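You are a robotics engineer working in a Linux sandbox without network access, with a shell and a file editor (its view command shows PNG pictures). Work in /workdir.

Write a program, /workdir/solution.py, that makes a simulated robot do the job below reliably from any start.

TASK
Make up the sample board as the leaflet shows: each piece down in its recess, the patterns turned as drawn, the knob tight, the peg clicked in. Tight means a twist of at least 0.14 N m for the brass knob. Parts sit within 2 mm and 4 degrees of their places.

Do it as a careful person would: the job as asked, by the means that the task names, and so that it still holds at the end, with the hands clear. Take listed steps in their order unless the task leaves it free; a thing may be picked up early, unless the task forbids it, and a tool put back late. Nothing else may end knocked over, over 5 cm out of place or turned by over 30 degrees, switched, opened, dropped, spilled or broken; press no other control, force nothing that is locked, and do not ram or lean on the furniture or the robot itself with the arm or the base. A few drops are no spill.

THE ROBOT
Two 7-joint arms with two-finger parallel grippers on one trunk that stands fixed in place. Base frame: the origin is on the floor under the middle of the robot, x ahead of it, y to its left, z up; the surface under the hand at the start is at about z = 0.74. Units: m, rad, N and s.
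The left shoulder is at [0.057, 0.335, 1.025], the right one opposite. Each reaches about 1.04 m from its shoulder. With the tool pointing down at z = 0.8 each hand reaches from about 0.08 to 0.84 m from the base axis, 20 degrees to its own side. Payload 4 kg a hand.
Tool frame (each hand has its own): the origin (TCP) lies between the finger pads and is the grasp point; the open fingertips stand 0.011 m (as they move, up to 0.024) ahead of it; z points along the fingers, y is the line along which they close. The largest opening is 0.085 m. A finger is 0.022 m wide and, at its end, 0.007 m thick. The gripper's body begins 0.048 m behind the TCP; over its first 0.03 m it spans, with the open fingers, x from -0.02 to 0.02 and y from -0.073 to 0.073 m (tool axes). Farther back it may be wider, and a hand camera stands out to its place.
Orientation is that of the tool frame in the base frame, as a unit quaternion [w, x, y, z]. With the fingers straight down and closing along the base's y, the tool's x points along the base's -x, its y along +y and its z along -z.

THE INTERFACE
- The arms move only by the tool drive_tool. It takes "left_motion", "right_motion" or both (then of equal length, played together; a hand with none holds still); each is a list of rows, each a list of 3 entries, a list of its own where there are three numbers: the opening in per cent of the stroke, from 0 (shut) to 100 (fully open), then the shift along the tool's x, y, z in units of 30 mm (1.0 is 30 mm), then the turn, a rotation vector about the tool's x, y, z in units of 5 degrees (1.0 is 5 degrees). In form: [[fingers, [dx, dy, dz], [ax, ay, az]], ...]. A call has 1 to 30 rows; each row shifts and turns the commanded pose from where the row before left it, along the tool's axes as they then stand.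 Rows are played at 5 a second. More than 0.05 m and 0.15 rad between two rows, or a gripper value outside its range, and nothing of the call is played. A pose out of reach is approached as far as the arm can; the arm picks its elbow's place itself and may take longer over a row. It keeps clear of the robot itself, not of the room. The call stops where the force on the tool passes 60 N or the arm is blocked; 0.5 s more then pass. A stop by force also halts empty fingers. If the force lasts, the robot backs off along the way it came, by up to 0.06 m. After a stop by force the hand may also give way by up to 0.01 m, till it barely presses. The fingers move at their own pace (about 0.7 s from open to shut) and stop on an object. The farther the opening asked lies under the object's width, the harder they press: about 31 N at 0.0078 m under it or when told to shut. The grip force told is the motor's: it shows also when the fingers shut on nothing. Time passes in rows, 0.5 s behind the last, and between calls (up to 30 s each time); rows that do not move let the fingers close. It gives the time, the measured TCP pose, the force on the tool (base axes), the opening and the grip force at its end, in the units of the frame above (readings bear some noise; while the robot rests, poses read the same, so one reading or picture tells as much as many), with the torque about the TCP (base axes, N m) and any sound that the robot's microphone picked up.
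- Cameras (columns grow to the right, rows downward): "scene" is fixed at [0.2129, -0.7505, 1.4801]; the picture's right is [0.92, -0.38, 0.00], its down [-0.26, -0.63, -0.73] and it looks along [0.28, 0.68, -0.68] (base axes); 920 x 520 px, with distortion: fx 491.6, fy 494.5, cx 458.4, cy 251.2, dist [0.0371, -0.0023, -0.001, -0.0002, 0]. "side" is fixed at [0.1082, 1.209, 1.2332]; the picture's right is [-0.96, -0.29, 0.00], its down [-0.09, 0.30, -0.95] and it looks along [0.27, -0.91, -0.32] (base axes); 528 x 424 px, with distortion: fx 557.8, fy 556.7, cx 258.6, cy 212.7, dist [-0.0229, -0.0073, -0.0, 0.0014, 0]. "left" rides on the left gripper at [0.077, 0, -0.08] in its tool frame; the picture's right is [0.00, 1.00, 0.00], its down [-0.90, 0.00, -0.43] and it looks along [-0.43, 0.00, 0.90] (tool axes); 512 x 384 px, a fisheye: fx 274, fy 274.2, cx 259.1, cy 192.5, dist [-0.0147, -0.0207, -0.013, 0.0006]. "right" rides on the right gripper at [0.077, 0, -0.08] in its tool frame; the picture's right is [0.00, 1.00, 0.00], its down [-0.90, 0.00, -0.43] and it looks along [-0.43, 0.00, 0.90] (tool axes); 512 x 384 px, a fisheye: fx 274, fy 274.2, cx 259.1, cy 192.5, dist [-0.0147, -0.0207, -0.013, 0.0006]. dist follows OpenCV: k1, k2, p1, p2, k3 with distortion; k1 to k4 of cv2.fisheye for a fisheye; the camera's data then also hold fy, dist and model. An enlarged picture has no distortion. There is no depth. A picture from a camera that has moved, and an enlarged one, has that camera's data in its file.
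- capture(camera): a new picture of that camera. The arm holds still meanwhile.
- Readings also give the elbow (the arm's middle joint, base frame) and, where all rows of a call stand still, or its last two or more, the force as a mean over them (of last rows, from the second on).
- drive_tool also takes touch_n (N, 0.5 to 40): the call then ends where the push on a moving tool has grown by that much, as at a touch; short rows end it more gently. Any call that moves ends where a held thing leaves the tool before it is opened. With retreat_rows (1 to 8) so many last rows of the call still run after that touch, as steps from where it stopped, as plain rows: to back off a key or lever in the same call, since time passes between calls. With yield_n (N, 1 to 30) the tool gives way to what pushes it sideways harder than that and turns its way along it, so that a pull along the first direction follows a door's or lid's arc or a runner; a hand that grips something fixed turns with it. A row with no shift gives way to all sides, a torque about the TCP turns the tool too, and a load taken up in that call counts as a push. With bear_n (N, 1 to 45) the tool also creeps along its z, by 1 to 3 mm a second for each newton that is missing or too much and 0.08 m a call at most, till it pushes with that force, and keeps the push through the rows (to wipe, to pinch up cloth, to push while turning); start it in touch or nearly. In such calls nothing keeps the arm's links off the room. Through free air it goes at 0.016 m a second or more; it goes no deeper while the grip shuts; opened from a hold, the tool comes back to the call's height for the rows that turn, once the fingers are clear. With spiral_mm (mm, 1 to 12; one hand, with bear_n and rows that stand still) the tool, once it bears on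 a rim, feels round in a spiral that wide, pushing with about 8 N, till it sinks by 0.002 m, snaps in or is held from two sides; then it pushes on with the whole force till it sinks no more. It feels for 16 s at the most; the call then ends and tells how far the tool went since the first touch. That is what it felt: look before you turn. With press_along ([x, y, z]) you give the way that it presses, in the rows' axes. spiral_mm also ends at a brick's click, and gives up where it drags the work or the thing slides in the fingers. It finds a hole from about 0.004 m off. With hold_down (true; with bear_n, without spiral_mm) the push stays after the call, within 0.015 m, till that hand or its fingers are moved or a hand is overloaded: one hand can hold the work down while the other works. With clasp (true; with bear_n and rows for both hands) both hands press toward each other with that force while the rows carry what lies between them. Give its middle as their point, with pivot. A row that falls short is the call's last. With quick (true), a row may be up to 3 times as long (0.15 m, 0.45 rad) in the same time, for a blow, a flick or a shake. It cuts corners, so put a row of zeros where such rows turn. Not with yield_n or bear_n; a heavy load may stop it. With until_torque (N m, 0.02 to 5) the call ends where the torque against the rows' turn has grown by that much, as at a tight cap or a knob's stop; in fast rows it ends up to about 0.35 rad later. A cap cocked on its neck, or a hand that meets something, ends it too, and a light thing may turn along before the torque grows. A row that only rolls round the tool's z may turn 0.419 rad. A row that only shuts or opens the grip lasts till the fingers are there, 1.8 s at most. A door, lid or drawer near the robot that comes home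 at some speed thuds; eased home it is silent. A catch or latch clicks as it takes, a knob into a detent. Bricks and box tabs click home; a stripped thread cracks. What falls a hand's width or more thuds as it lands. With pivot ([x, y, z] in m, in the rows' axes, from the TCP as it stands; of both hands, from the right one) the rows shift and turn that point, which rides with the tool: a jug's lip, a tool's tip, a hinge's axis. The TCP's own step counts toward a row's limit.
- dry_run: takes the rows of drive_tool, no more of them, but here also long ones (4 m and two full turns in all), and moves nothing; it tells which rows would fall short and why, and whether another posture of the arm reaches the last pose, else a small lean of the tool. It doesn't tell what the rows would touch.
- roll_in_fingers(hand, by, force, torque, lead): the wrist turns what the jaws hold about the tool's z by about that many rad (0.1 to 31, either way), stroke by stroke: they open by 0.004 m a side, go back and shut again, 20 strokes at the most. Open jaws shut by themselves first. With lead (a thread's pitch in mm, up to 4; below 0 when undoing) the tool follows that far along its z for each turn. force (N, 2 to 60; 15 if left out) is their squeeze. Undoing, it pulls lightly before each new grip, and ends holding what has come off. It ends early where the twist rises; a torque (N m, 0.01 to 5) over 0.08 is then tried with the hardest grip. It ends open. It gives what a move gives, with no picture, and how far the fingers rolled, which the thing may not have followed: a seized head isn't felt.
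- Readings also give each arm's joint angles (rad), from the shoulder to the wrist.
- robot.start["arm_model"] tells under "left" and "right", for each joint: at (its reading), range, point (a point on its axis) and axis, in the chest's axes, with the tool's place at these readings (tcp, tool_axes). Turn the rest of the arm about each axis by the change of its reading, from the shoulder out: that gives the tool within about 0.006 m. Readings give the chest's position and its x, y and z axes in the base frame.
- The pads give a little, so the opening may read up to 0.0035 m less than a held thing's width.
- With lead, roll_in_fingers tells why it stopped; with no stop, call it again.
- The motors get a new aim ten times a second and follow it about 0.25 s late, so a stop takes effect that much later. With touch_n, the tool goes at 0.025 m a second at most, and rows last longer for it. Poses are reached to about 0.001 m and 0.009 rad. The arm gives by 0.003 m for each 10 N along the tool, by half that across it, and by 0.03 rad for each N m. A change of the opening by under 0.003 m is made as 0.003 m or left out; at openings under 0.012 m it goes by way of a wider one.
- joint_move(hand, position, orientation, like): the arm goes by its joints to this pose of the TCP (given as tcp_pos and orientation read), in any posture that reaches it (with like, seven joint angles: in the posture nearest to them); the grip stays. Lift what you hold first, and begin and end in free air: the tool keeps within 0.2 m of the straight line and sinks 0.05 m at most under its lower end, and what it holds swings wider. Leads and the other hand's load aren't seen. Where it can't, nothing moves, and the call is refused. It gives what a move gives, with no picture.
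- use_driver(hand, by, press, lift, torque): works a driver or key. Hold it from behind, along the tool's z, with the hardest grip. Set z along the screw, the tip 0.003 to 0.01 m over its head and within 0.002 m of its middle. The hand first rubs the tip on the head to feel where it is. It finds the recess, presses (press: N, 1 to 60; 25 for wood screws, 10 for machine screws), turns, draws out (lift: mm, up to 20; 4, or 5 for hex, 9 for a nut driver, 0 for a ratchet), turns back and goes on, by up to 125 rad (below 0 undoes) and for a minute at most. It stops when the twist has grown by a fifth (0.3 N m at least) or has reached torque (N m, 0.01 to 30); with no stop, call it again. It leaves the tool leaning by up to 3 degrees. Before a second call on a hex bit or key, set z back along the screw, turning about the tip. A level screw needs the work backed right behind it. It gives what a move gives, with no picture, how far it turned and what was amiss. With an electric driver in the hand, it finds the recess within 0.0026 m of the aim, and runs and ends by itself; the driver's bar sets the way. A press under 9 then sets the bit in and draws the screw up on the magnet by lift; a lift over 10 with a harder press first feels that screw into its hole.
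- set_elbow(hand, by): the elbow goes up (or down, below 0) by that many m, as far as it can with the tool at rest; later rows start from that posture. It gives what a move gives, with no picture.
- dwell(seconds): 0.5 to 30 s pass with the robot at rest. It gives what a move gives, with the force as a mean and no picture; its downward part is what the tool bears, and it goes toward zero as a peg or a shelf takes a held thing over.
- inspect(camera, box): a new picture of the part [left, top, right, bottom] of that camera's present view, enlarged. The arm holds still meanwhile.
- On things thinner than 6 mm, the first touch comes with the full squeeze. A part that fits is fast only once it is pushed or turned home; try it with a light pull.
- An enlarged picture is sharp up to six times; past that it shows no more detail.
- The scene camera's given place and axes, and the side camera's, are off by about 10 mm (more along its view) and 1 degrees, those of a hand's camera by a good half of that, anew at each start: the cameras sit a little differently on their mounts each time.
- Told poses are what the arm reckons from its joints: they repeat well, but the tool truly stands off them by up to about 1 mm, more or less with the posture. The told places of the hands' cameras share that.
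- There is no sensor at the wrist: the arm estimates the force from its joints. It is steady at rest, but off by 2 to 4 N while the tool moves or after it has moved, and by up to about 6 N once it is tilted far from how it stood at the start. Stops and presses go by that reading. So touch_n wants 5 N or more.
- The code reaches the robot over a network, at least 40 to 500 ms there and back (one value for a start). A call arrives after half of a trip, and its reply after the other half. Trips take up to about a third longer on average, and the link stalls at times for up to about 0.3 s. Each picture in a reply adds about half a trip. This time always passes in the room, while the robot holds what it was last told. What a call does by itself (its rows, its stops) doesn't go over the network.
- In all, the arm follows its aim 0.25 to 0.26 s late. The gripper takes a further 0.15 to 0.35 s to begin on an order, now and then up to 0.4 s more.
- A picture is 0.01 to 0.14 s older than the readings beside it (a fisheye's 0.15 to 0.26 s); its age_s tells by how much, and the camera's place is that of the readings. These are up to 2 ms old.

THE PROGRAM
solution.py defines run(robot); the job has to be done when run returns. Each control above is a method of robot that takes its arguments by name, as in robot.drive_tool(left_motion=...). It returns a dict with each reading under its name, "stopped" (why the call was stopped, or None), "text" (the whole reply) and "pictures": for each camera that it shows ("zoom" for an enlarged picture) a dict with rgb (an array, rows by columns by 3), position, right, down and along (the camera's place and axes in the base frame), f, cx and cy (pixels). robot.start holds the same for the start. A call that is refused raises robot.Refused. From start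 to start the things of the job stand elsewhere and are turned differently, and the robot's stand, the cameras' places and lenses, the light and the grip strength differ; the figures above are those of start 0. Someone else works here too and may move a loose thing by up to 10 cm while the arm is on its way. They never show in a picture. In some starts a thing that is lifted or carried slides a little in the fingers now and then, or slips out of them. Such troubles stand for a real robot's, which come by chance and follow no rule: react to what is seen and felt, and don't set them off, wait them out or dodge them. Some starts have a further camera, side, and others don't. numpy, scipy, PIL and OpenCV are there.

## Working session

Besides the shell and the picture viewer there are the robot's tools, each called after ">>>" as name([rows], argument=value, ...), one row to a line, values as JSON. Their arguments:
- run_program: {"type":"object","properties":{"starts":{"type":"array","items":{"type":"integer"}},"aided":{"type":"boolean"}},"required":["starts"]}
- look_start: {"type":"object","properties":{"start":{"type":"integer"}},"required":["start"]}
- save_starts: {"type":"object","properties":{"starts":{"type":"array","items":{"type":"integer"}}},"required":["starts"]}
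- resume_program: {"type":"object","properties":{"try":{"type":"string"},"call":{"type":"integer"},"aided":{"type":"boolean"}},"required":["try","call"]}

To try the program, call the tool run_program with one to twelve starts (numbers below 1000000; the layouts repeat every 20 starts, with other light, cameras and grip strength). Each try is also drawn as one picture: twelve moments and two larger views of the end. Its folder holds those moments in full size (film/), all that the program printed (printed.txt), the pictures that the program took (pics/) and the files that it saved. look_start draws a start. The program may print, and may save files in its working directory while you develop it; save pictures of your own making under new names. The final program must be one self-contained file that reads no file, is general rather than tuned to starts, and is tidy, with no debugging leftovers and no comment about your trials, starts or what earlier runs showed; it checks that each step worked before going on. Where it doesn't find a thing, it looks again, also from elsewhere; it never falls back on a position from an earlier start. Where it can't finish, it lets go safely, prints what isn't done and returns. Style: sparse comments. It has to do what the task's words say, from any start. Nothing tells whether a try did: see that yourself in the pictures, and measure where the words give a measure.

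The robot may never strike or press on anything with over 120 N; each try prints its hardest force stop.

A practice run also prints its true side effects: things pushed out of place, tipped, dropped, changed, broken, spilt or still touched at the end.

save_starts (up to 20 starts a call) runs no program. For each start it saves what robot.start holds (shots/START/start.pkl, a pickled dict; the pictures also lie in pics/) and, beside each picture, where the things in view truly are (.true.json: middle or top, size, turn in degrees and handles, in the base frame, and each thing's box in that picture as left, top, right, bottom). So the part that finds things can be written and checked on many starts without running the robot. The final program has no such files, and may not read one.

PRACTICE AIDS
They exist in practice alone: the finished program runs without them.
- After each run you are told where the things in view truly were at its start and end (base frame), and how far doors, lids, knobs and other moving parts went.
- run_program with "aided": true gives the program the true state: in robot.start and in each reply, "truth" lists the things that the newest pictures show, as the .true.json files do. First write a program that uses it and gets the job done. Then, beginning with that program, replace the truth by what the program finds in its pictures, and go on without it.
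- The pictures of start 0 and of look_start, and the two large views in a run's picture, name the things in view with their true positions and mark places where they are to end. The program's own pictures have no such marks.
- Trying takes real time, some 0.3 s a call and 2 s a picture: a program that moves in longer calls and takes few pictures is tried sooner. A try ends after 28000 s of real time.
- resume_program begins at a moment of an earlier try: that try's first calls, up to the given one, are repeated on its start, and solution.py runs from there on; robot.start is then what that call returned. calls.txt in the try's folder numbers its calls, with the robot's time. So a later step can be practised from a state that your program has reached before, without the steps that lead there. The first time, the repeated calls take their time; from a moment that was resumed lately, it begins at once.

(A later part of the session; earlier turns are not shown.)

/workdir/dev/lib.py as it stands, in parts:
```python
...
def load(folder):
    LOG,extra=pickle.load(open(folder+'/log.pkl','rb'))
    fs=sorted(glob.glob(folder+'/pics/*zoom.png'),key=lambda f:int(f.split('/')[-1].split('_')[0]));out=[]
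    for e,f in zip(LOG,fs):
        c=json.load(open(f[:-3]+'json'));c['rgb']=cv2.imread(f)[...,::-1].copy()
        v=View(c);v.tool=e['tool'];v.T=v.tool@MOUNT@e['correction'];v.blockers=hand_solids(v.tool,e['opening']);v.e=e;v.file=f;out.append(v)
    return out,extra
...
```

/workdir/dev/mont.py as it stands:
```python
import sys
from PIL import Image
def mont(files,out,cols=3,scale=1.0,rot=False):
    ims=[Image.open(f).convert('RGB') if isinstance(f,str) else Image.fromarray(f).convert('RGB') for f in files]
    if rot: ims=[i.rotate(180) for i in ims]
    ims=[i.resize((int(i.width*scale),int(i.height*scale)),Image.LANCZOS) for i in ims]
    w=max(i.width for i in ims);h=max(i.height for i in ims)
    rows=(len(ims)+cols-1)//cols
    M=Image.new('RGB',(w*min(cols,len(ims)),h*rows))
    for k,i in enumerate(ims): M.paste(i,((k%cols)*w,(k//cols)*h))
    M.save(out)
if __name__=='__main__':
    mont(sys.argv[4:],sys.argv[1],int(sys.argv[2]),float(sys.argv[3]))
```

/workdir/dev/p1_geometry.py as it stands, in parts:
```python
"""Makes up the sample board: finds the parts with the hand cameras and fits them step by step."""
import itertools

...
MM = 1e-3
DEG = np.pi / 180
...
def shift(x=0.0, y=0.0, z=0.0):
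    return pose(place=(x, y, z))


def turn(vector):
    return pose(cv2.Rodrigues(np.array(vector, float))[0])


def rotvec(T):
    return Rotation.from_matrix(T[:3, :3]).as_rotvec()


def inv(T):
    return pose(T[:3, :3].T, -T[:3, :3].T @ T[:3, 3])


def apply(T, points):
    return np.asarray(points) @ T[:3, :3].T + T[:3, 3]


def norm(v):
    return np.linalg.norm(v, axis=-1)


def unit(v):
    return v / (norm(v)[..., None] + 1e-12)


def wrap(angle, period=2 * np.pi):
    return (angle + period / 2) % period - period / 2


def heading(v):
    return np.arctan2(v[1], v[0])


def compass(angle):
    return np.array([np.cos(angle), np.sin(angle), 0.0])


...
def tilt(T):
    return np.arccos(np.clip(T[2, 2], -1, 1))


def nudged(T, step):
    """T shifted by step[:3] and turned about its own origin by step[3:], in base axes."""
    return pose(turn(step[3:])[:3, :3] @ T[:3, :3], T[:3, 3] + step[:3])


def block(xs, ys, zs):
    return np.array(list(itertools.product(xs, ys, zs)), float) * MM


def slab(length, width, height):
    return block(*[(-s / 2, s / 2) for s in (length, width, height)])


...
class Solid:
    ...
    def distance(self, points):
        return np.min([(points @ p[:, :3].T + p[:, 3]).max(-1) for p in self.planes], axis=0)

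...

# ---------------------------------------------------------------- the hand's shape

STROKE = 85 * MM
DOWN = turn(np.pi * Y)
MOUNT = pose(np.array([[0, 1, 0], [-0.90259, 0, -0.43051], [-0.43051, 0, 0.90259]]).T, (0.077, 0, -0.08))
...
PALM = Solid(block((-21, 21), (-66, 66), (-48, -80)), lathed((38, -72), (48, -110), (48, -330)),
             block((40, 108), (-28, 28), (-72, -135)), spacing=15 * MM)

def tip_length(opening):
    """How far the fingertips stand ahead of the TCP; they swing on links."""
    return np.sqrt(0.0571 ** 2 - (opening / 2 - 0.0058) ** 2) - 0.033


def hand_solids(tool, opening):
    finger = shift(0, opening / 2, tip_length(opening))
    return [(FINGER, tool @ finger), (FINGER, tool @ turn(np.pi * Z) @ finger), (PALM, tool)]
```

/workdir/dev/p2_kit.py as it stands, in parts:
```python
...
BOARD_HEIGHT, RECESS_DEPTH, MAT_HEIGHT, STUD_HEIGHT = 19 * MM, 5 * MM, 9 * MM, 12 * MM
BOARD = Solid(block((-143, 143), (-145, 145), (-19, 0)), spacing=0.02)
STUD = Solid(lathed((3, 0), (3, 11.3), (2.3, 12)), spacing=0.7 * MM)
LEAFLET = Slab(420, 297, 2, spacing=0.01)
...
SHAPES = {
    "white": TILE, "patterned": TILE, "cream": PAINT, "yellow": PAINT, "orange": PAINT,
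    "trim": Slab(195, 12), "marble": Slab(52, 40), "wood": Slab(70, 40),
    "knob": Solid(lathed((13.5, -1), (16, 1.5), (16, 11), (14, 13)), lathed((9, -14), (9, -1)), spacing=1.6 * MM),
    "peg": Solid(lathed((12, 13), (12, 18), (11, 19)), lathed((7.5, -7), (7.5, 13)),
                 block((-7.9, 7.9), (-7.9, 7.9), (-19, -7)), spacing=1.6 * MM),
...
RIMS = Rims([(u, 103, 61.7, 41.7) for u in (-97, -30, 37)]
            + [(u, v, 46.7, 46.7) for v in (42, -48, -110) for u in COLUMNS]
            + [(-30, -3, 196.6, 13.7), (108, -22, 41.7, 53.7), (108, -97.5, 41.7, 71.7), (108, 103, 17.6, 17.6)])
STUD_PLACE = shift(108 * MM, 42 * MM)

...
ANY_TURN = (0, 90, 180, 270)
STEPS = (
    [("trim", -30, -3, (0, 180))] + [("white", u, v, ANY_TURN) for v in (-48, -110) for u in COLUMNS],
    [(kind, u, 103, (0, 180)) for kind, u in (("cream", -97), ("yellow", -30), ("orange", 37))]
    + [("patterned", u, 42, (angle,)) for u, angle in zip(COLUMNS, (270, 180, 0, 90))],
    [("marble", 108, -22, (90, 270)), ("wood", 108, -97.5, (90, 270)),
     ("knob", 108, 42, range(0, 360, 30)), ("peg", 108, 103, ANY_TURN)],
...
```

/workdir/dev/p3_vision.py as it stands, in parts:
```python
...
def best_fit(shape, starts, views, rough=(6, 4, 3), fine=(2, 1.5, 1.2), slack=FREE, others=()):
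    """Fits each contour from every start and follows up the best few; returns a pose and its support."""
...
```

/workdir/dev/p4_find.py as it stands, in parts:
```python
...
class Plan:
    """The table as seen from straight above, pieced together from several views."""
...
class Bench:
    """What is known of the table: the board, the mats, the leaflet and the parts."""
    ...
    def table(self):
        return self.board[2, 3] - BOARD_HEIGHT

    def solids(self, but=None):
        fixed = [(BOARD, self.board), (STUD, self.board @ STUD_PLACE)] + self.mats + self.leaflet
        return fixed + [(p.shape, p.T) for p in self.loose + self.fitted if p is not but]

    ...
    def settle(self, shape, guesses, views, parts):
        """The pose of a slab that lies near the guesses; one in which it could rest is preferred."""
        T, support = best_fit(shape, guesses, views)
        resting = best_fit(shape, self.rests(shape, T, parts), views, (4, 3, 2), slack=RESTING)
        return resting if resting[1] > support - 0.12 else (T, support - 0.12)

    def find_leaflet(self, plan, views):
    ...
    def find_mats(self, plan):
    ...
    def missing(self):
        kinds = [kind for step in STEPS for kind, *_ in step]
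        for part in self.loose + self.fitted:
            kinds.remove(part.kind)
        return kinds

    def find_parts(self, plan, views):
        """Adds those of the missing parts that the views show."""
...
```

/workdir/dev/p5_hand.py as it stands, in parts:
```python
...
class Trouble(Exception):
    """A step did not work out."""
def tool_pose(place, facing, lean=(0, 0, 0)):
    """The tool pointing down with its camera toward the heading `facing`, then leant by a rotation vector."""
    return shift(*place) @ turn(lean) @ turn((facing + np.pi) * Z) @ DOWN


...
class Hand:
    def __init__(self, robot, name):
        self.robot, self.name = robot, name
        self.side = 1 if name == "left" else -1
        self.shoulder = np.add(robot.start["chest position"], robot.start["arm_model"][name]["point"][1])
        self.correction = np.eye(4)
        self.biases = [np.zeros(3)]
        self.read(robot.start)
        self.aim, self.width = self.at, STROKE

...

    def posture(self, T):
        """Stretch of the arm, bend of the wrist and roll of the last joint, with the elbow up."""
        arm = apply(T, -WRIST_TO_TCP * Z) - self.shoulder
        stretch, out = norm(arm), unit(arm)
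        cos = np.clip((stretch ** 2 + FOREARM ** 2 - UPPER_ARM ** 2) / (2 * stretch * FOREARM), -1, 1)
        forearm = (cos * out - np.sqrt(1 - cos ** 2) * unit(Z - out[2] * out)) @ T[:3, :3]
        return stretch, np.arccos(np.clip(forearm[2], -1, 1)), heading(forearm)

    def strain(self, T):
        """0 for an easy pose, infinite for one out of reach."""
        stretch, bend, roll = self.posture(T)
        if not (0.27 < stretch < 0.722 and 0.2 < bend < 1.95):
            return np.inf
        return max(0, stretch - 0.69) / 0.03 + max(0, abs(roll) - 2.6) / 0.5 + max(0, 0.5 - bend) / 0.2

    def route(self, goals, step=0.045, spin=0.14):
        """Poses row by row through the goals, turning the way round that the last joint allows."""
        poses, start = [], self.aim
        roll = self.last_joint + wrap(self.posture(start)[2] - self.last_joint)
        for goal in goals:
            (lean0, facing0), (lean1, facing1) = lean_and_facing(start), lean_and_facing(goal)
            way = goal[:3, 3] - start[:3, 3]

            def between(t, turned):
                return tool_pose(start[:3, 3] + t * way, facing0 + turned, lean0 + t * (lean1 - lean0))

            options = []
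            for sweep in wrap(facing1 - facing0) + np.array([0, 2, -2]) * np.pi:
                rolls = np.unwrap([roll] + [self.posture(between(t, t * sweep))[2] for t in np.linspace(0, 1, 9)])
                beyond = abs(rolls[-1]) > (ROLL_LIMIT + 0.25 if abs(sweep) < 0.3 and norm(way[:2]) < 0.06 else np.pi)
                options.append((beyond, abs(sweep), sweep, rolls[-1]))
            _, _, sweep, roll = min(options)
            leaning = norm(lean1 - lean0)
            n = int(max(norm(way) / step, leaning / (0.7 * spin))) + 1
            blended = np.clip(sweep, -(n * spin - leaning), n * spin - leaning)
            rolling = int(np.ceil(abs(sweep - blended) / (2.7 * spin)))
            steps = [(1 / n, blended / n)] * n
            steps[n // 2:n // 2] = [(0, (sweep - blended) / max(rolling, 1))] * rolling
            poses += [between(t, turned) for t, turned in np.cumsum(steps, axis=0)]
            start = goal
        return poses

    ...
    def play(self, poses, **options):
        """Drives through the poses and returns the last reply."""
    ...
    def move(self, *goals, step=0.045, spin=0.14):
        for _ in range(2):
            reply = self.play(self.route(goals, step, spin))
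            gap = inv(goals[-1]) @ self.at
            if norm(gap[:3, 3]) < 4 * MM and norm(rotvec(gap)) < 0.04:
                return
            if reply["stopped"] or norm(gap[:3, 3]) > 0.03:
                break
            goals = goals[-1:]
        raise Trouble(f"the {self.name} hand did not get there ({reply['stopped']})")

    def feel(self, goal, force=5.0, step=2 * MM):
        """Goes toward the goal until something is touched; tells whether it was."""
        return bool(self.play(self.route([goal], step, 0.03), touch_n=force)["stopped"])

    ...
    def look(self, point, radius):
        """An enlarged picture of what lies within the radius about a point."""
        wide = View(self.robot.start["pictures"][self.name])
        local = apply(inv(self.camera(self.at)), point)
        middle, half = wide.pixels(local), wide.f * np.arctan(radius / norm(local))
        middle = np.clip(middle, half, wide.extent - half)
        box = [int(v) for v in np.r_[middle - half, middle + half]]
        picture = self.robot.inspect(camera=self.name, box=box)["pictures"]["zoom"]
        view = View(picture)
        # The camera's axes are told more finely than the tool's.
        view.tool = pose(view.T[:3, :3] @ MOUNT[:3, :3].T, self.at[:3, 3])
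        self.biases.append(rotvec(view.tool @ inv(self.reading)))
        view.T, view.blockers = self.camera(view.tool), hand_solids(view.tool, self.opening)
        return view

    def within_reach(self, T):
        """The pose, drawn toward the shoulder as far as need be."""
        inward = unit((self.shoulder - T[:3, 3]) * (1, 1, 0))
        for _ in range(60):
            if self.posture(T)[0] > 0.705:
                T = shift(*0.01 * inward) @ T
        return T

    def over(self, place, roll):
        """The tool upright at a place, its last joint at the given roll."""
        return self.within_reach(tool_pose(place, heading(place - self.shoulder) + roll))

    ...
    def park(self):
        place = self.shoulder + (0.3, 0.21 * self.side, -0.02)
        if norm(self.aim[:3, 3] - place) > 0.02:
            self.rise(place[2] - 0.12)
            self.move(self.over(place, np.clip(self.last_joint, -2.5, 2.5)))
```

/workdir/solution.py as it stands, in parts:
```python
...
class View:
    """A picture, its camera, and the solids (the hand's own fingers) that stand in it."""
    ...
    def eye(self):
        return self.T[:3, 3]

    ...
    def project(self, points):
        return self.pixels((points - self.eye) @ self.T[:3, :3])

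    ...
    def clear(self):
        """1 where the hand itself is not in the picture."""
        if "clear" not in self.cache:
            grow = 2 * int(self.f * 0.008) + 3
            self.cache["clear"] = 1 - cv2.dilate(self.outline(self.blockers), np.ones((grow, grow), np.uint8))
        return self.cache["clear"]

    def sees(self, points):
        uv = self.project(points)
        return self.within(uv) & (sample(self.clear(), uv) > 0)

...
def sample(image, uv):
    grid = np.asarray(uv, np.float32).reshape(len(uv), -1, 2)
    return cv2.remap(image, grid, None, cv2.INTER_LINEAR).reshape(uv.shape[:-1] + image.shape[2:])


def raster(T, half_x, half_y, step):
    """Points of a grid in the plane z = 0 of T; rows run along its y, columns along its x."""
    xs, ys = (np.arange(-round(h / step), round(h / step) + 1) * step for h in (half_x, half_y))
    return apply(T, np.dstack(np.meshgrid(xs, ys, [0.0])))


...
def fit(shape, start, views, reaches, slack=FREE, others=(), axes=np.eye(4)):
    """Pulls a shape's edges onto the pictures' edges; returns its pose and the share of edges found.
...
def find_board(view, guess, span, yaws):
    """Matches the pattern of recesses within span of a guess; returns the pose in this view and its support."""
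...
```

View /workdir/pics/a.png

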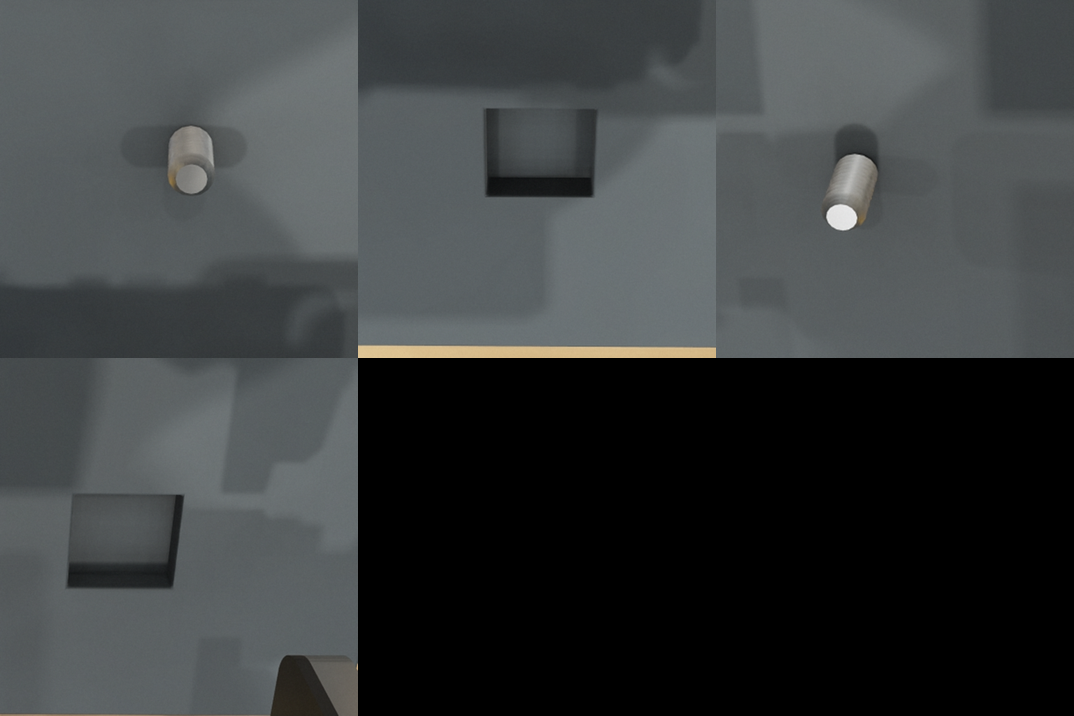

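```bash
cd /workdir/dev && export OMP_NUM_THREADS=1 OPENBLAS_NUM_THREADS=1 && python3 - <<'E'
s=open('p1_geometry.py').read()
s=s.replace('''block((40, 108), (-28, 28), (-72, -135)), spacing=15 * MM)''','''block((40, 102), (-28, 28), (-72, -145)), block((-58, -30), (-28, 28), (-78, -125)), spacing=15 * MM)''')
s=s.replace('''# ---------------------------------------------------------------- the hand's shape''','''def lowest(solids):
    return min(apply(T, solid.corners)[:, 2].min() for solid, T in solids)


def gap(these, those, enough=0.02):
    """The least distance between two lists of placed solids, counted up to `enough`."""
    least = enough
    for (a, A), (b, B) in itertools.product(these, those):
        T = inv(B) @ A
        corners = apply(T, a.corners)
        if np.maximum(corners.min(0) - b.corners.max(0), b.corners.min(0) - corners.max(0)).max() < least:
            least = min(least, b.distance(np.vstack([corners, apply(T, a.points)])).min(),
                        a.distance(apply(inv(T), b.points)).min())
    return least


# ---------------------------------------------------------------- the hand's shape''')
open('p1_geometry.py','w').write(s)
s=open('p2_kit.py').read()
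s=s.replace("(3, 11.3), (2.3, 12)","(3, 11), (2, 12)").replace("shift(108 * MM, 42 * MM)","shift(108.2 * MM, 42 * MM)").replace("spacing=0.02)","spacing=5 * MM)")
open('p2_kit.py','w').write(s)
s=open('p5_hand.py').read()
s=s.replace('''        self.correction = np.eye(4)
''','''        self.correction, self.gain = np.eye(4), 1.0
        self.part, self.grasp = None, None
''').replace("view = View(picture)","view = View(picture, self.gain)")
s=s.replace("self.play(self.route(goals, step, spin))","self.play(self.route(goals, step, spin) + [goals[-1]])")
s=s.replace('''    def posture(self''','''    def solids(self, tool):
        held = [(self.part.shape, tool @ self.grasp)] if self.part else []
        return hand_solids(tool, self.opening if self.part else self.width) + held

    def posture(self''')
s=s.replace('''            gap = inv(goals[-1]) @ self.at
            if norm(gap[:3, 3]) < 4 * MM and norm(rotvec(gap)) < 0.04:
                return
            if reply["stopped"] or norm(gap[:3, 3]) > 0.03:''','''            miss = inv(goals[-1]) @ self.at
            if norm(miss[:3, 3]) < 4 * MM and norm(rotvec(miss)) < 0.04:
                return
            if reply["stopped"] or norm(miss[:3, 3]) > 0.03:''')
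open('p5_hand.py','w').write(s)
E
cat > p6_plan.py <<'E'
# ---------------------------------------------------------------- ways to hold and to place

class Hold:
    """A way to grip a part: the tool's pose in the part's frame, from where the fingertips end (mm)."""

    def __init__(self, about, tips, lean, width, cost=0.0):
        self.T = (turn(about * DEG * Z) @ shift(*np.array(tips) * MM) @ turn(lean * DEG * Y) @ DOWN
                  @ shift(z=-tip_length(width)))
        self.width, self.cost, self.from_above = width, cost, abs(lean) < 45


def holds_of(kind):
    if kind == "knob":
        return [hold for a in range(0, 360, 30) for hold in (
            Hold(a, (0, 0, -2), 0, 32 * MM), Hold(a, (0, 0, -3), 180, 18 * MM), Hold(a, (-8, 0, -2), 90, 32 * MM))]
    if kind == "peg":
        return ([Hold(a, (0, 0, 7), lean, 24 * MM, abs(lean) / 10) for a in range(0, 360, 30) for lean in (0, 15, -15)]
                + [hold for a in ANY_TURN for hold in (
                    Hold(a, (0, 0, -7), 180, 16 * MM), Hold(a, (-4, 0, -9), 90, 16 * MM),
                    Hold(a, (0, 0, -9), 90, 16 * MM, 1), Hold(a, (-3, 0, -1), 90, 16 * MM, 1))])
    sizes = SHAPES[kind].size
    return [Hold(a, (off - 5 * np.sign(lean), 0, 11 * abs(np.sin(lean * DEG))), lean, width, abs(lean) / 10 + abs(off) / 9)
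            for a, width in zip(ANY_TURN, (sizes[1], sizes[0]) * 2) if width < 0.075
            for lean in (0, 10, -10, 20, -20) for off in (0, 9, -9)]


HOLDS = {kind: holds_of(kind) for kind in SHAPES}


class Slot:
    def __init__(self, kind, u, v, turns):
        self.kind, self.part, self.tries = kind, None, 0
        height = -SHAPES[kind].corners[:, 2].min() - (0 if kind == "knob" else RECESS_DEPTH)
        self.seats = [shift(u * MM, v * MM, height) @ turn(angle * DEG * Z) for angle in turns]


def backed(tool, by):
    return tool @ shift(z=-by)


def crowding(bench, part, tool, width, spares):
    """How tight it is round the open fingers (0 for roomy, infinite for no room), and the opening to use."""
    near = [(s, T) for s, T in bench.solids(part) if s.distance(apply(inv(T), tool[:3, 3])) < 0.2]
    options = [(2 * (4 / side - 1) + 2 * (spares[0] / spare - 1), side * MM, min(width + spare * MM, STROKE))
               for spare in spares for side in (4, 2.5, 1.2)]
    for cost, side, opening in sorted(options):
        poses = [shift(*side * compass(a * DEG)) @ tool for a in ANY_TURN] + [backed(tool, d) for d in (0.015, 0.04)]
        sweep = [hand_solids(T, opening) for T in poses] + [hand_solids(tool, width)]
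        if all(lowest(solids) > bench.table + MM and gap(solids, near, MM) > 0.2 * MM for solids in sweep):
            return cost, opening
    return np.inf, STROKE


def cheapest(options, surcharge):
    """The option of least cost plus surcharge, working out as few surcharges as may be; None if all are infinite."""
    best, least = None, np.inf
    for option in sorted(options, key=lambda o: o[0]):
        if option[0] >= least:
            break
        total = option[0] + surcharge(*option[1:])
        if total < least:
            best, least = option[1:], total
    return best


PICK_SPARES, PLACE_SPARES = (16, 10, 6), (5,)


E
cat > p7_job.py <<'E'
# ---------------------------------------------------------------- the job

class Job:
    def __init__(self, robot):
        self.robot = robot
        self.hands = [Hand(robot, name) for name in ("left", "right")]
        self.steps = [[Slot(*entry) for entry in step] for step in STEPS]
        self.bench, self.busy = None, None

    def use(self, hand):
        for other in self.hands:
            if other is not hand:
                other.park()
        self.busy = hand

    def travel(self, hand, goal):
        """Takes the hand to a pose, over the parts and round the leaflet."""
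        bench = self.bench

        def lifted(T, like):
            return shift(z=max(0, bench.board[2, 3] + 0.038 - min(lowest(hand.solids(P)) for P in like))) @ T

        start, end = lifted(hand.aim, [hand.aim]), lifted(goal, [goal])
        first, options = len(hand.route([start])), []
        for back in (0, 0.05, 0.1, 0.15, 0.2):
            via = [shift(*-back * bench.board[:3, 1]) @ T for T in (start, end)]
            via = [hand.within_reach(lifted(T, hand.route([start] + via)[first:]), 0.728) for T in via]
            room = min(gap(hand.solids(T), bench.leaflet) for T in hand.route([start] + via)[first:] + [end])
            options.append((back / 50 - room, back, via))
            if room > 0.015:
                break
        hand.move(start, *min(options)[2], end, goal)

    # ------------------------------------------------------------ getting to know the bench

    def first_sight(self):
        guess = shift(0.5, 0, 0.74 + BOARD_HEIGHT) @ turn(-90 * DEG * Z)
        views = [View(self.robot.start["pictures"][hand.name]) for hand in self.hands]
        T, support = max((find_board(v, guess, 0.25, range(-40, 41, 4)) for v in views), key=lambda f: f[1])
        self.bench = Bench(shift(*T[:2, 3], guess[2, 3]) @ turn(heading(T[:3, 0]) * Z))

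    def calibrate(self, hand):
        """Finds how the hand's camera sits on its mount and tints its pictures, and where the board is."""
        board = self.bench.board
        middle = board[:3, 3] + 0.04 * unit((hand.shoulder - board[:3, 3]) * (1, 1, 0))
        sightings, colours = [], []
        for roll, dx, dy in ((-135, -1, -1), (-45, 1, 1), (45, -1, 1), (135, 1, -1), (90, 0, 0), (0, -1, 0), (-90, 0, 1)):
            if len(sightings) < 4:
                hand.move(hand.over(middle + (0.055 * dx, 0.055 * dy * hand.side, 0.13), hand.side * roll * DEG))
                view = hand.look(apply(hand.at, 0.13 * Z), 0.11)
                T, support = find_board(view, board, 0.035, (-2, 0, 2))
                if support > 0.8:
                    patch = apply(inv(T), hand.at[:3, 3]) * (1, 1, 0) + slab(120, 120, 0)
                    sightings.append((view.tool @ MOUNT, inv(view.T) @ T, patch))
                    points = raster(T, 0.13, 0.13, 5 * MM)
                    colours.append(sample(view.rgb, view.project(points))[view.sees(points)])
        if len(sightings) < 3:
            raise Trouble("the board was not found")
        hand.gain = 94 / np.median(np.vstack(colours), axis=0)

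        def solve(height):
            def misfit(x):
                fix, B = nudged(np.eye(4), x[:6]), nudged(board, x[6:])
                errors = [apply(told @ fix @ seen, patch) - apply(B, patch) for told, seen, patch in sightings]
                return np.r_[np.ravel(errors) / MM, x[:6] / 0.02, (B[2, 3] - height) / 1e-5, B[:2, 2] / 1e-4]
            x = least_squares(misfit, np.zeros(12), x_scale=1e-3).x
            hand.correction, self.bench.board = nudged(np.eye(4), x[:6]), nudged(board, x[6:])

        solve(board[2, 3])
        spot = apply(self.bench.board, (-0.08, -0.079, 0) if hand.side > 0 else (0.08, -0.079, 0))
        touch = tool_pose(spot + tip_length(0) * Z, heading(-hand.side * board[:3, 0]))
        hand.width = 0
        hand.move(backed(touch, 0.06), backed(touch, 0.015))
        if not hand.feel(backed(touch, -0.015)):
            raise Trouble("the board was not felt")
        solve(hand.at[2, 3] - tip_length(0))
        note('board', hand.name, self.bench.board[:3, 3] / MM, heading(self.bench.board[:3, 0]) / DEG)  #D
        hand.move(backed(touch, 0.08))
        hand.width = STROKE

    def sweep(self, hand):
        """Pictures of the hand's side of the table."""
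        views = []
        for dx, dy in ((0.11, 0.24), (0, 0.24), (-0.11, 0.24), (-0.11, 0.42), (0, 0.42), (0.11, 0.42)):
            self.travel(hand, hand.over(self.bench.board[:3, 3] + (dx, dy * hand.side, 0.26), -hand.side * 150 * DEG))
            views.append(hand.look(apply(hand.at, (-0.01, 0, 0.26)), 0.2))
        return views

    def close_looks(self, place, radius, count=2):
        """Pictures of a place from near by and from different sides."""
        hand = min(self.hands, key=lambda h: norm(h.shoulder - place))
        self.use(hand)
        hand.width = STROKE
        views, facings = [], []
        for _ in range(count):
            options = []
            for facing in np.arange(0, 360, 15) * DEG:
                wish = tool_pose(place + 0.025 * compass(facing) + (0.04 + radius) * Z, facing)
                tool = hand.within_reach(wish)
                cost = (hand.strain(tool) + norm((tool - wish)[:3, 3]) / 0.03 + abs(hand.posture(tool)[2] - hand.last_joint) / 3
                        + sum(3 * max(0, 1.9 - abs(wrap(facing - f))) for f in facings))
                options.append((cost, tool, facing))
            choice = cheapest(options, lambda T, _: 0 if gap(hand.solids(T), self.bench.leaflet) > 0.012 else np.inf)
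            if choice:
                facings.append(choice[1])
                self.travel(hand, choice[0])
                views.append(hand.look(place, radius))
        return views

    def explore(self):
        self.first_sight()
        views = []
        for hand in self.hands[::-1]:
            self.use(hand)
            tag('cal')  #D
            self.calibrate(hand)
            tag('survey')  #D
            views += self.sweep(hand)
        plan = Plan(views, self.bench.board, 0.62, 0.32)
        self.bench.find_leaflet(plan, views)
        self.bench.find_mats(plan)
        self.bench.find_parts(plan, views)
        note('missing', self.bench.missing())  #D

    # ------------------------------------------------------------ moving parts

    def choose(self, slots):
        """The easiest way to take a loose part straight to one of the slots."""
        bench, options = self.bench, []
        for part, hand, slot in itertools.product(bench.loose, self.hands, slots):
            if part.kind == slot.kind:
                for hold in HOLDS[part.kind]:
                    grip = part.T @ hold.T
                    cost = hold.cost + hand.strain(grip) + tilt(grip @ DOWN) ** 2 * 4 + 0.5 * (hand is not self.busy)
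                    if hold.from_above and tilt(grip @ DOWN) < 0.7 and cost < np.inf:
                        for seat in slot.seats:
                            tool = bench.board @ seat @ hold.T
                            way = abs(hand.posture(tool)[2] - hand.posture(grip)[2]) / 10 + norm(tool[:3, 3] - hand.shoulder)
                            options.append((cost + hand.strain(tool) + way, hand, part, hold, slot, seat))
        at_pick = functools.cache(lambda part, hold: crowding(bench, part, part.T @ hold.T, hold.width, PICK_SPARES)[0])

        def surcharge(hand, part, hold, slot, seat):
            if at_pick(part, hold) == np.inf:
                return np.inf
            return at_pick(part, hold) + crowding(bench, part, bench.board @ seat @ hold.T, hold.width, PLACE_SPARES)[0]
        return cheapest(options, surcharge)

    def pick(self, hand, part, hold):
        bench = self.bench
        self.use(hand)
        hand.width = crowding(bench, part, part.T @ hold.T, hold.width, PICK_SPARES)[1]
        self.travel(hand, backed(part.T @ hold.T, 0.05))
        tag('pick', kind=part.kind, T=part.T)  #D
        view = hand.look(part.place, 0.03 + part.shape.size.max() / 2)
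        others = [p for p in bench.loose + bench.fitted if p is not part]
        if isinstance(part.shape, Slab):
            T, support = bench.settle(part.shape, [part.T], [view], others)
        else:
            T, support = best_fit(part.shape, [part.T], [view], slack=RESTING)
        note('pick', hand.name, part.kind, support, (T - part.T)[:3, 3] / MM, tilt(part.T) / DEG, tilt(T) / DEG, hold.cost)  #D
        keep(fit=T)  #D
        part.T = T
        grip = T @ hold.T
        hand.move(backed(grip, 0.035))
        if hand.feel(grip, 8, 5 * MM):
            raise Trouble(f"the fingers met something above the {part.kind} piece")
        hand.grip(max(hold.width - 9 * MM, 0), 2)
        note(' grip', hand.opening / MM, hand.force)  #D
        if not -5 * MM < hand.opening - hold.width < 2 * MM:
            raise Trouble(f"the fingers missed the {part.kind} piece")
        bench.loose.remove(part)
        hand.part, hand.grasp = part, inv(hand.at) @ T

    def see_board(self, view, others=()):
        bench = self.bench
        others = list(others) + [(p.shape, p.T) for p in bench.fitted]
        T, support = fit(RIMS, bench.board, [view], (3, 2, 1.5, 1, 1), (3 * MM, 3 * MM, 1 * MM, 0.004, 0.004, 0.01), others)
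        note(' board', support, (T - bench.board)[:3, 3] / MM, rotvec(T @ inv(bench.board)) / MM)  #D
        keep(board=T)  #D
        return T

    def insert(self, hand, slot, seat):
        bench, part = self.bench, hand.part
        self.travel(hand, shift(z=RECESS_DEPTH + 0.012) @ bench.board @ seat @ inv(hand.grasp))
        for attempt in range(4):
            tag('hover', kind=part.kind, T=hand.at @ hand.grasp, seat=seat)  #D
            view = hand.look(apply(hand.at @ hand.grasp, (0, 0, 0)) + 0.02 * hand.at[:3, 0], 0.085)
            T, support = best_fit(part.shape, [view.tool @ hand.grasp], [view], (3, 2, 1.5), (1.2, 1, 1))
            keep(fit=T)  #D
            change = inv(view.tool) @ T
            note(' held', support, (change - hand.grasp)[:3, 3] / MM, rotvec(change @ inv(hand.grasp)) / DEG)  #D
            hand.grasp = inv(view.tool) @ T
            home = self.see_board(view, [(part.shape, T)]) @ seat @ inv(hand.grasp)
            hand.move(shift(z=RECESS_DEPTH + 0.009) @ home)
            touched = hand.feel(shift(z=-4 * MM) @ home)
            note(' touch', touched, (hand.at - home)[:3, 3] / MM, hand.force)  #D
            if hand.at[2, 3] - home[2, 3] < 2.5 * MM:
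                break
            hand.move(shift(z=RECESS_DEPTH + 0.012) @ home)
        hand.grip(hand.opening + 6 * MM, 2)
        hand.part = None
        hand.move(shift(z=0.05) @ hand.aim)
        tag('check', kind=part.kind, T=bench.board @ seat, seat=seat)  #D
        view = hand.look(apply(bench.board @ seat, (0, 0, 0)), 0.085)
        T, support = best_fit(part.shape, [bench.board @ seat], [view], (3, 2, 1.5), (1.2, 1, 1), others=[(p.shape, p.T) for p in bench.fitted])
        keep(fit=T)  #D
        part.T = bench.board @ seat
        bench.fitted.append(part)
        off = inv(self.see_board(view)) @ T
        note(' check', support, (off - seat)[:3, 3] / MM, rotvec(off @ inv(seat)) / DEG)  #D
        slot.part = part

    def work(self):
        self.explore()
        for kind in ('peg', 'knob'):
            for part in self.bench.loose:
                if part.kind == kind:
                    tag(kind, T=part.T, kind=kind)
                    self.close_looks(part.place, 0.04, 3)
        for step in self.steps[:STAGES]:
            while slots := [slot for slot in step if not slot.part and slot.kind not in ('knob', 'peg')]:
                slots = [s for s in slots if s.kind == slots[0].kind]
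                hand, part, hold, slot, seat = self.choose(slots)
                self.pick(hand, part, hold)
                self.insert(hand, slot, seat)


def run(robot):
    job = Job(robot)
    JOBS.append(job)  #D
    job.work()
E
sed -i 's/^import itertools/import functools\nimport itertools/' p1_geometry.py
python3 - <<'E'
s=open('/workdir/dev/p5_hand.py').read()
s=s.replace("def within_reach(self, T):","def within_reach(self, T, reach=0.705):").replace('''        for _ in range(60):
            if self.posture(T)[0] > 0.705:
                T = shift(*0.01 * inward) @ T
''','''        for _ in range(120):
            if self.posture(T)[0] < reach:
                break
            T = shift(*0.005 * inward) @ T
''')
s=s.replace('''            way = goal[:3, 3] - start[:3, 3]
''','''            way = goal[:3, 3] - start[:3, 3]
            if poses and np.allclose(goal, start):
                continue
''')
open('/workdir/dev/p5_hand.py','w').write(s)
E
cat > debug.py <<'E'


import pickle, time, traceback
np.set_printoptions(precision=1, suppress=True, linewidth=200)
LOG, JOBS, TAG, NOTES = [], [], {}, []
CLOCK = [0.0]
def note(*items):
    NOTES.append('%5.0f ' % CLOCK[0] + ' '.join('%.2f' % i if isinstance(i, (float, np.floating)) else str(i) for i in items))
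def tag(name, **more):
    TAG.clear(); TAG.update(more, tag=name)
def keep(**more):
    LOG[-1].update(more)
_look, _read, _run = Hand.look, Hand.read, run
def look(self, point, radius):
    v = _look(self, point, radius)
    b = JOBS[0].bench
    LOG.append(dict(TAG, hand=self.name, tool=v.tool, opening=self.opening, correction=self.correction, gain=self.gain, time=CLOCK[0],
                    bench=b and (b.board, [(m.size, T) for m, T in b.mats], [T for _, T in b.leaflet], [(p.kind, p.T) for p in b.loose], [(p.kind, p.T) for p in b.fitted])))
    return v
def read(self, reply):
    _read(self, reply); CLOCK[0] = reply['time_s']
    lines = [l for l in reply['text'].splitlines() if not l.startswith(('left_', 'right_', 'chest', 'time_s'))]
    text = ' / '.join(lines)
    if 'changed by as much' in text: text = text.replace(reply['stopped'] or '', 'TOUCH')
    if text and CLOCK[0] > 0: TEXTS.append('%5.0f ' % CLOCK[0] + text)
TEXTS = []
Hand.look, Hand.read = look, read
def run(robot):
    t0 = time.process_time()
    try:
        _run(robot)
    except Exception:
        print(traceback.format_exc()[-700:])
    finally:
        print('sim %.0f cpu %.0f' % (CLOCK[0], time.process_time() - t0))
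        pickle.dump((LOG, None), open('log.pkl', 'wb'))
        open('notes.txt', 'w').write('\n'.join(NOTES) + '\n')
        open('texts.txt', 'w').write('\n'.join(TEXTS) + '\n')
E
cat > build.sh <<'E'
#!/bin/bash
cd /workdir/dev
if [ "$1" = final ]; then cat p[0-9]*_*.py | grep -v '#D$' > ../solution.py
else cat p[0-9]*_*.py debug.py > ../solution.py; echo "$1" >> ../solution.py; fi
python3 -m py_compile ../solution.py && wc -l ../solution.py; rm -rf ../__pycache__
E
chmod +x build.sh; ./build.sh STAGES=3; sed -i "s/v=View(c);v.tool/v=View(c,e.get('gain',1.));v.tool/" lib.py
```

```text
1200 ../solution.py
```

>>> run_program(starts=[5], aided=true)

```text
start 5: the program ran to its end; ended at 524 s after 294 calls; force stops 0; side effects: none; picture: runs/008_start5/film.png
truly, at the start (base frame, m): sample board middle [0.488, -0.06, 0.755], turned -90.0 degrees; white tile middle [0.332, 0.37, 0.752], turned 175.0 degrees; white tile middle [0.369, -0.385, 0.755], turned -89.0 degrees; white tile middle [0.384, 0.129, 0.755], turned 89.0 degrees; white tile middle [0.507, -0.513, 0.755], turned -6.0 degrees; white tile middle [0.527, 0.193, 0.755], turned 30.0 degrees; white tile middle [0.402, -0.281, 0.755], turned 40.0 degrees; white tile middle [0.466, 0.382, 0.755], turned -22.0 degrees; white tile middle [0.382, -0.519, 0.755], turned 55.0 degrees; brass trim middle [0.591, 0.301, 0.755], turned 98.0 degrees; patterned tile middle [0.353, 0.26, 0.755], turned 91.0 degrees; patterned tile middle [0.321, -0.26, 0.754], turned 20.0 degrees; patterned tile middle [0.457, 0.178, 0.755], turned -90.0 degrees; patterned tile middle [0.444, -0.383, 0.755], turned -89.0 degrees; cream paint sample middle [0.517, -0.297, 0.755], turned -89.0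 degrees; yellow paint sample middle [0.614, 0.153, 0.755], turned -51.0 degrees
truly, at the end (base frame, m): sample board middle [0.488, -0.06, 0.755], turned -90.0 degrees; white tile middle [0.44, -0.005, 0.76], turned 180.0 degrees; white tile middle [0.439, -0.055, 0.76], turned 0.0 degrees; white tile middle [0.441, 0.044, 0.76], turned 90.0 degrees; white tile middle [0.378, -0.105, 0.76], turned 90.0 degrees; white tile middle [0.378, 0.045, 0.76], turned 0.0 degrees; white tile middle [0.44, -0.105, 0.76], turned 90.0 degrees; white tile middle [0.378, -0.006, 0.76], turned -90.0 degrees; white tile middle [0.377, -0.055, 0.76], turned 90.0 degrees; brass trim middle [0.485, -0.031, 0.76], turned 90.0 degrees; patterned tile middle [0.53, 0.045, 0.76], turned 0.0 degrees; patterned tile middle [0.53, -0.055, 0.76], turned 90.0 degrees; patterned tile middle [0.53, -0.006, 0.76], turned -90.0 degrees; patterned tile middle [0.53, -0.106, 0.76], turned 180.0 degrees; cream paint sample middle [0.591, 0.037, 0.76], turned -90.0 degrees; yellow paint sample middle [0.591, -0.031, 0.76], turned -90.0 degrees
sim 524 cpu 35
```

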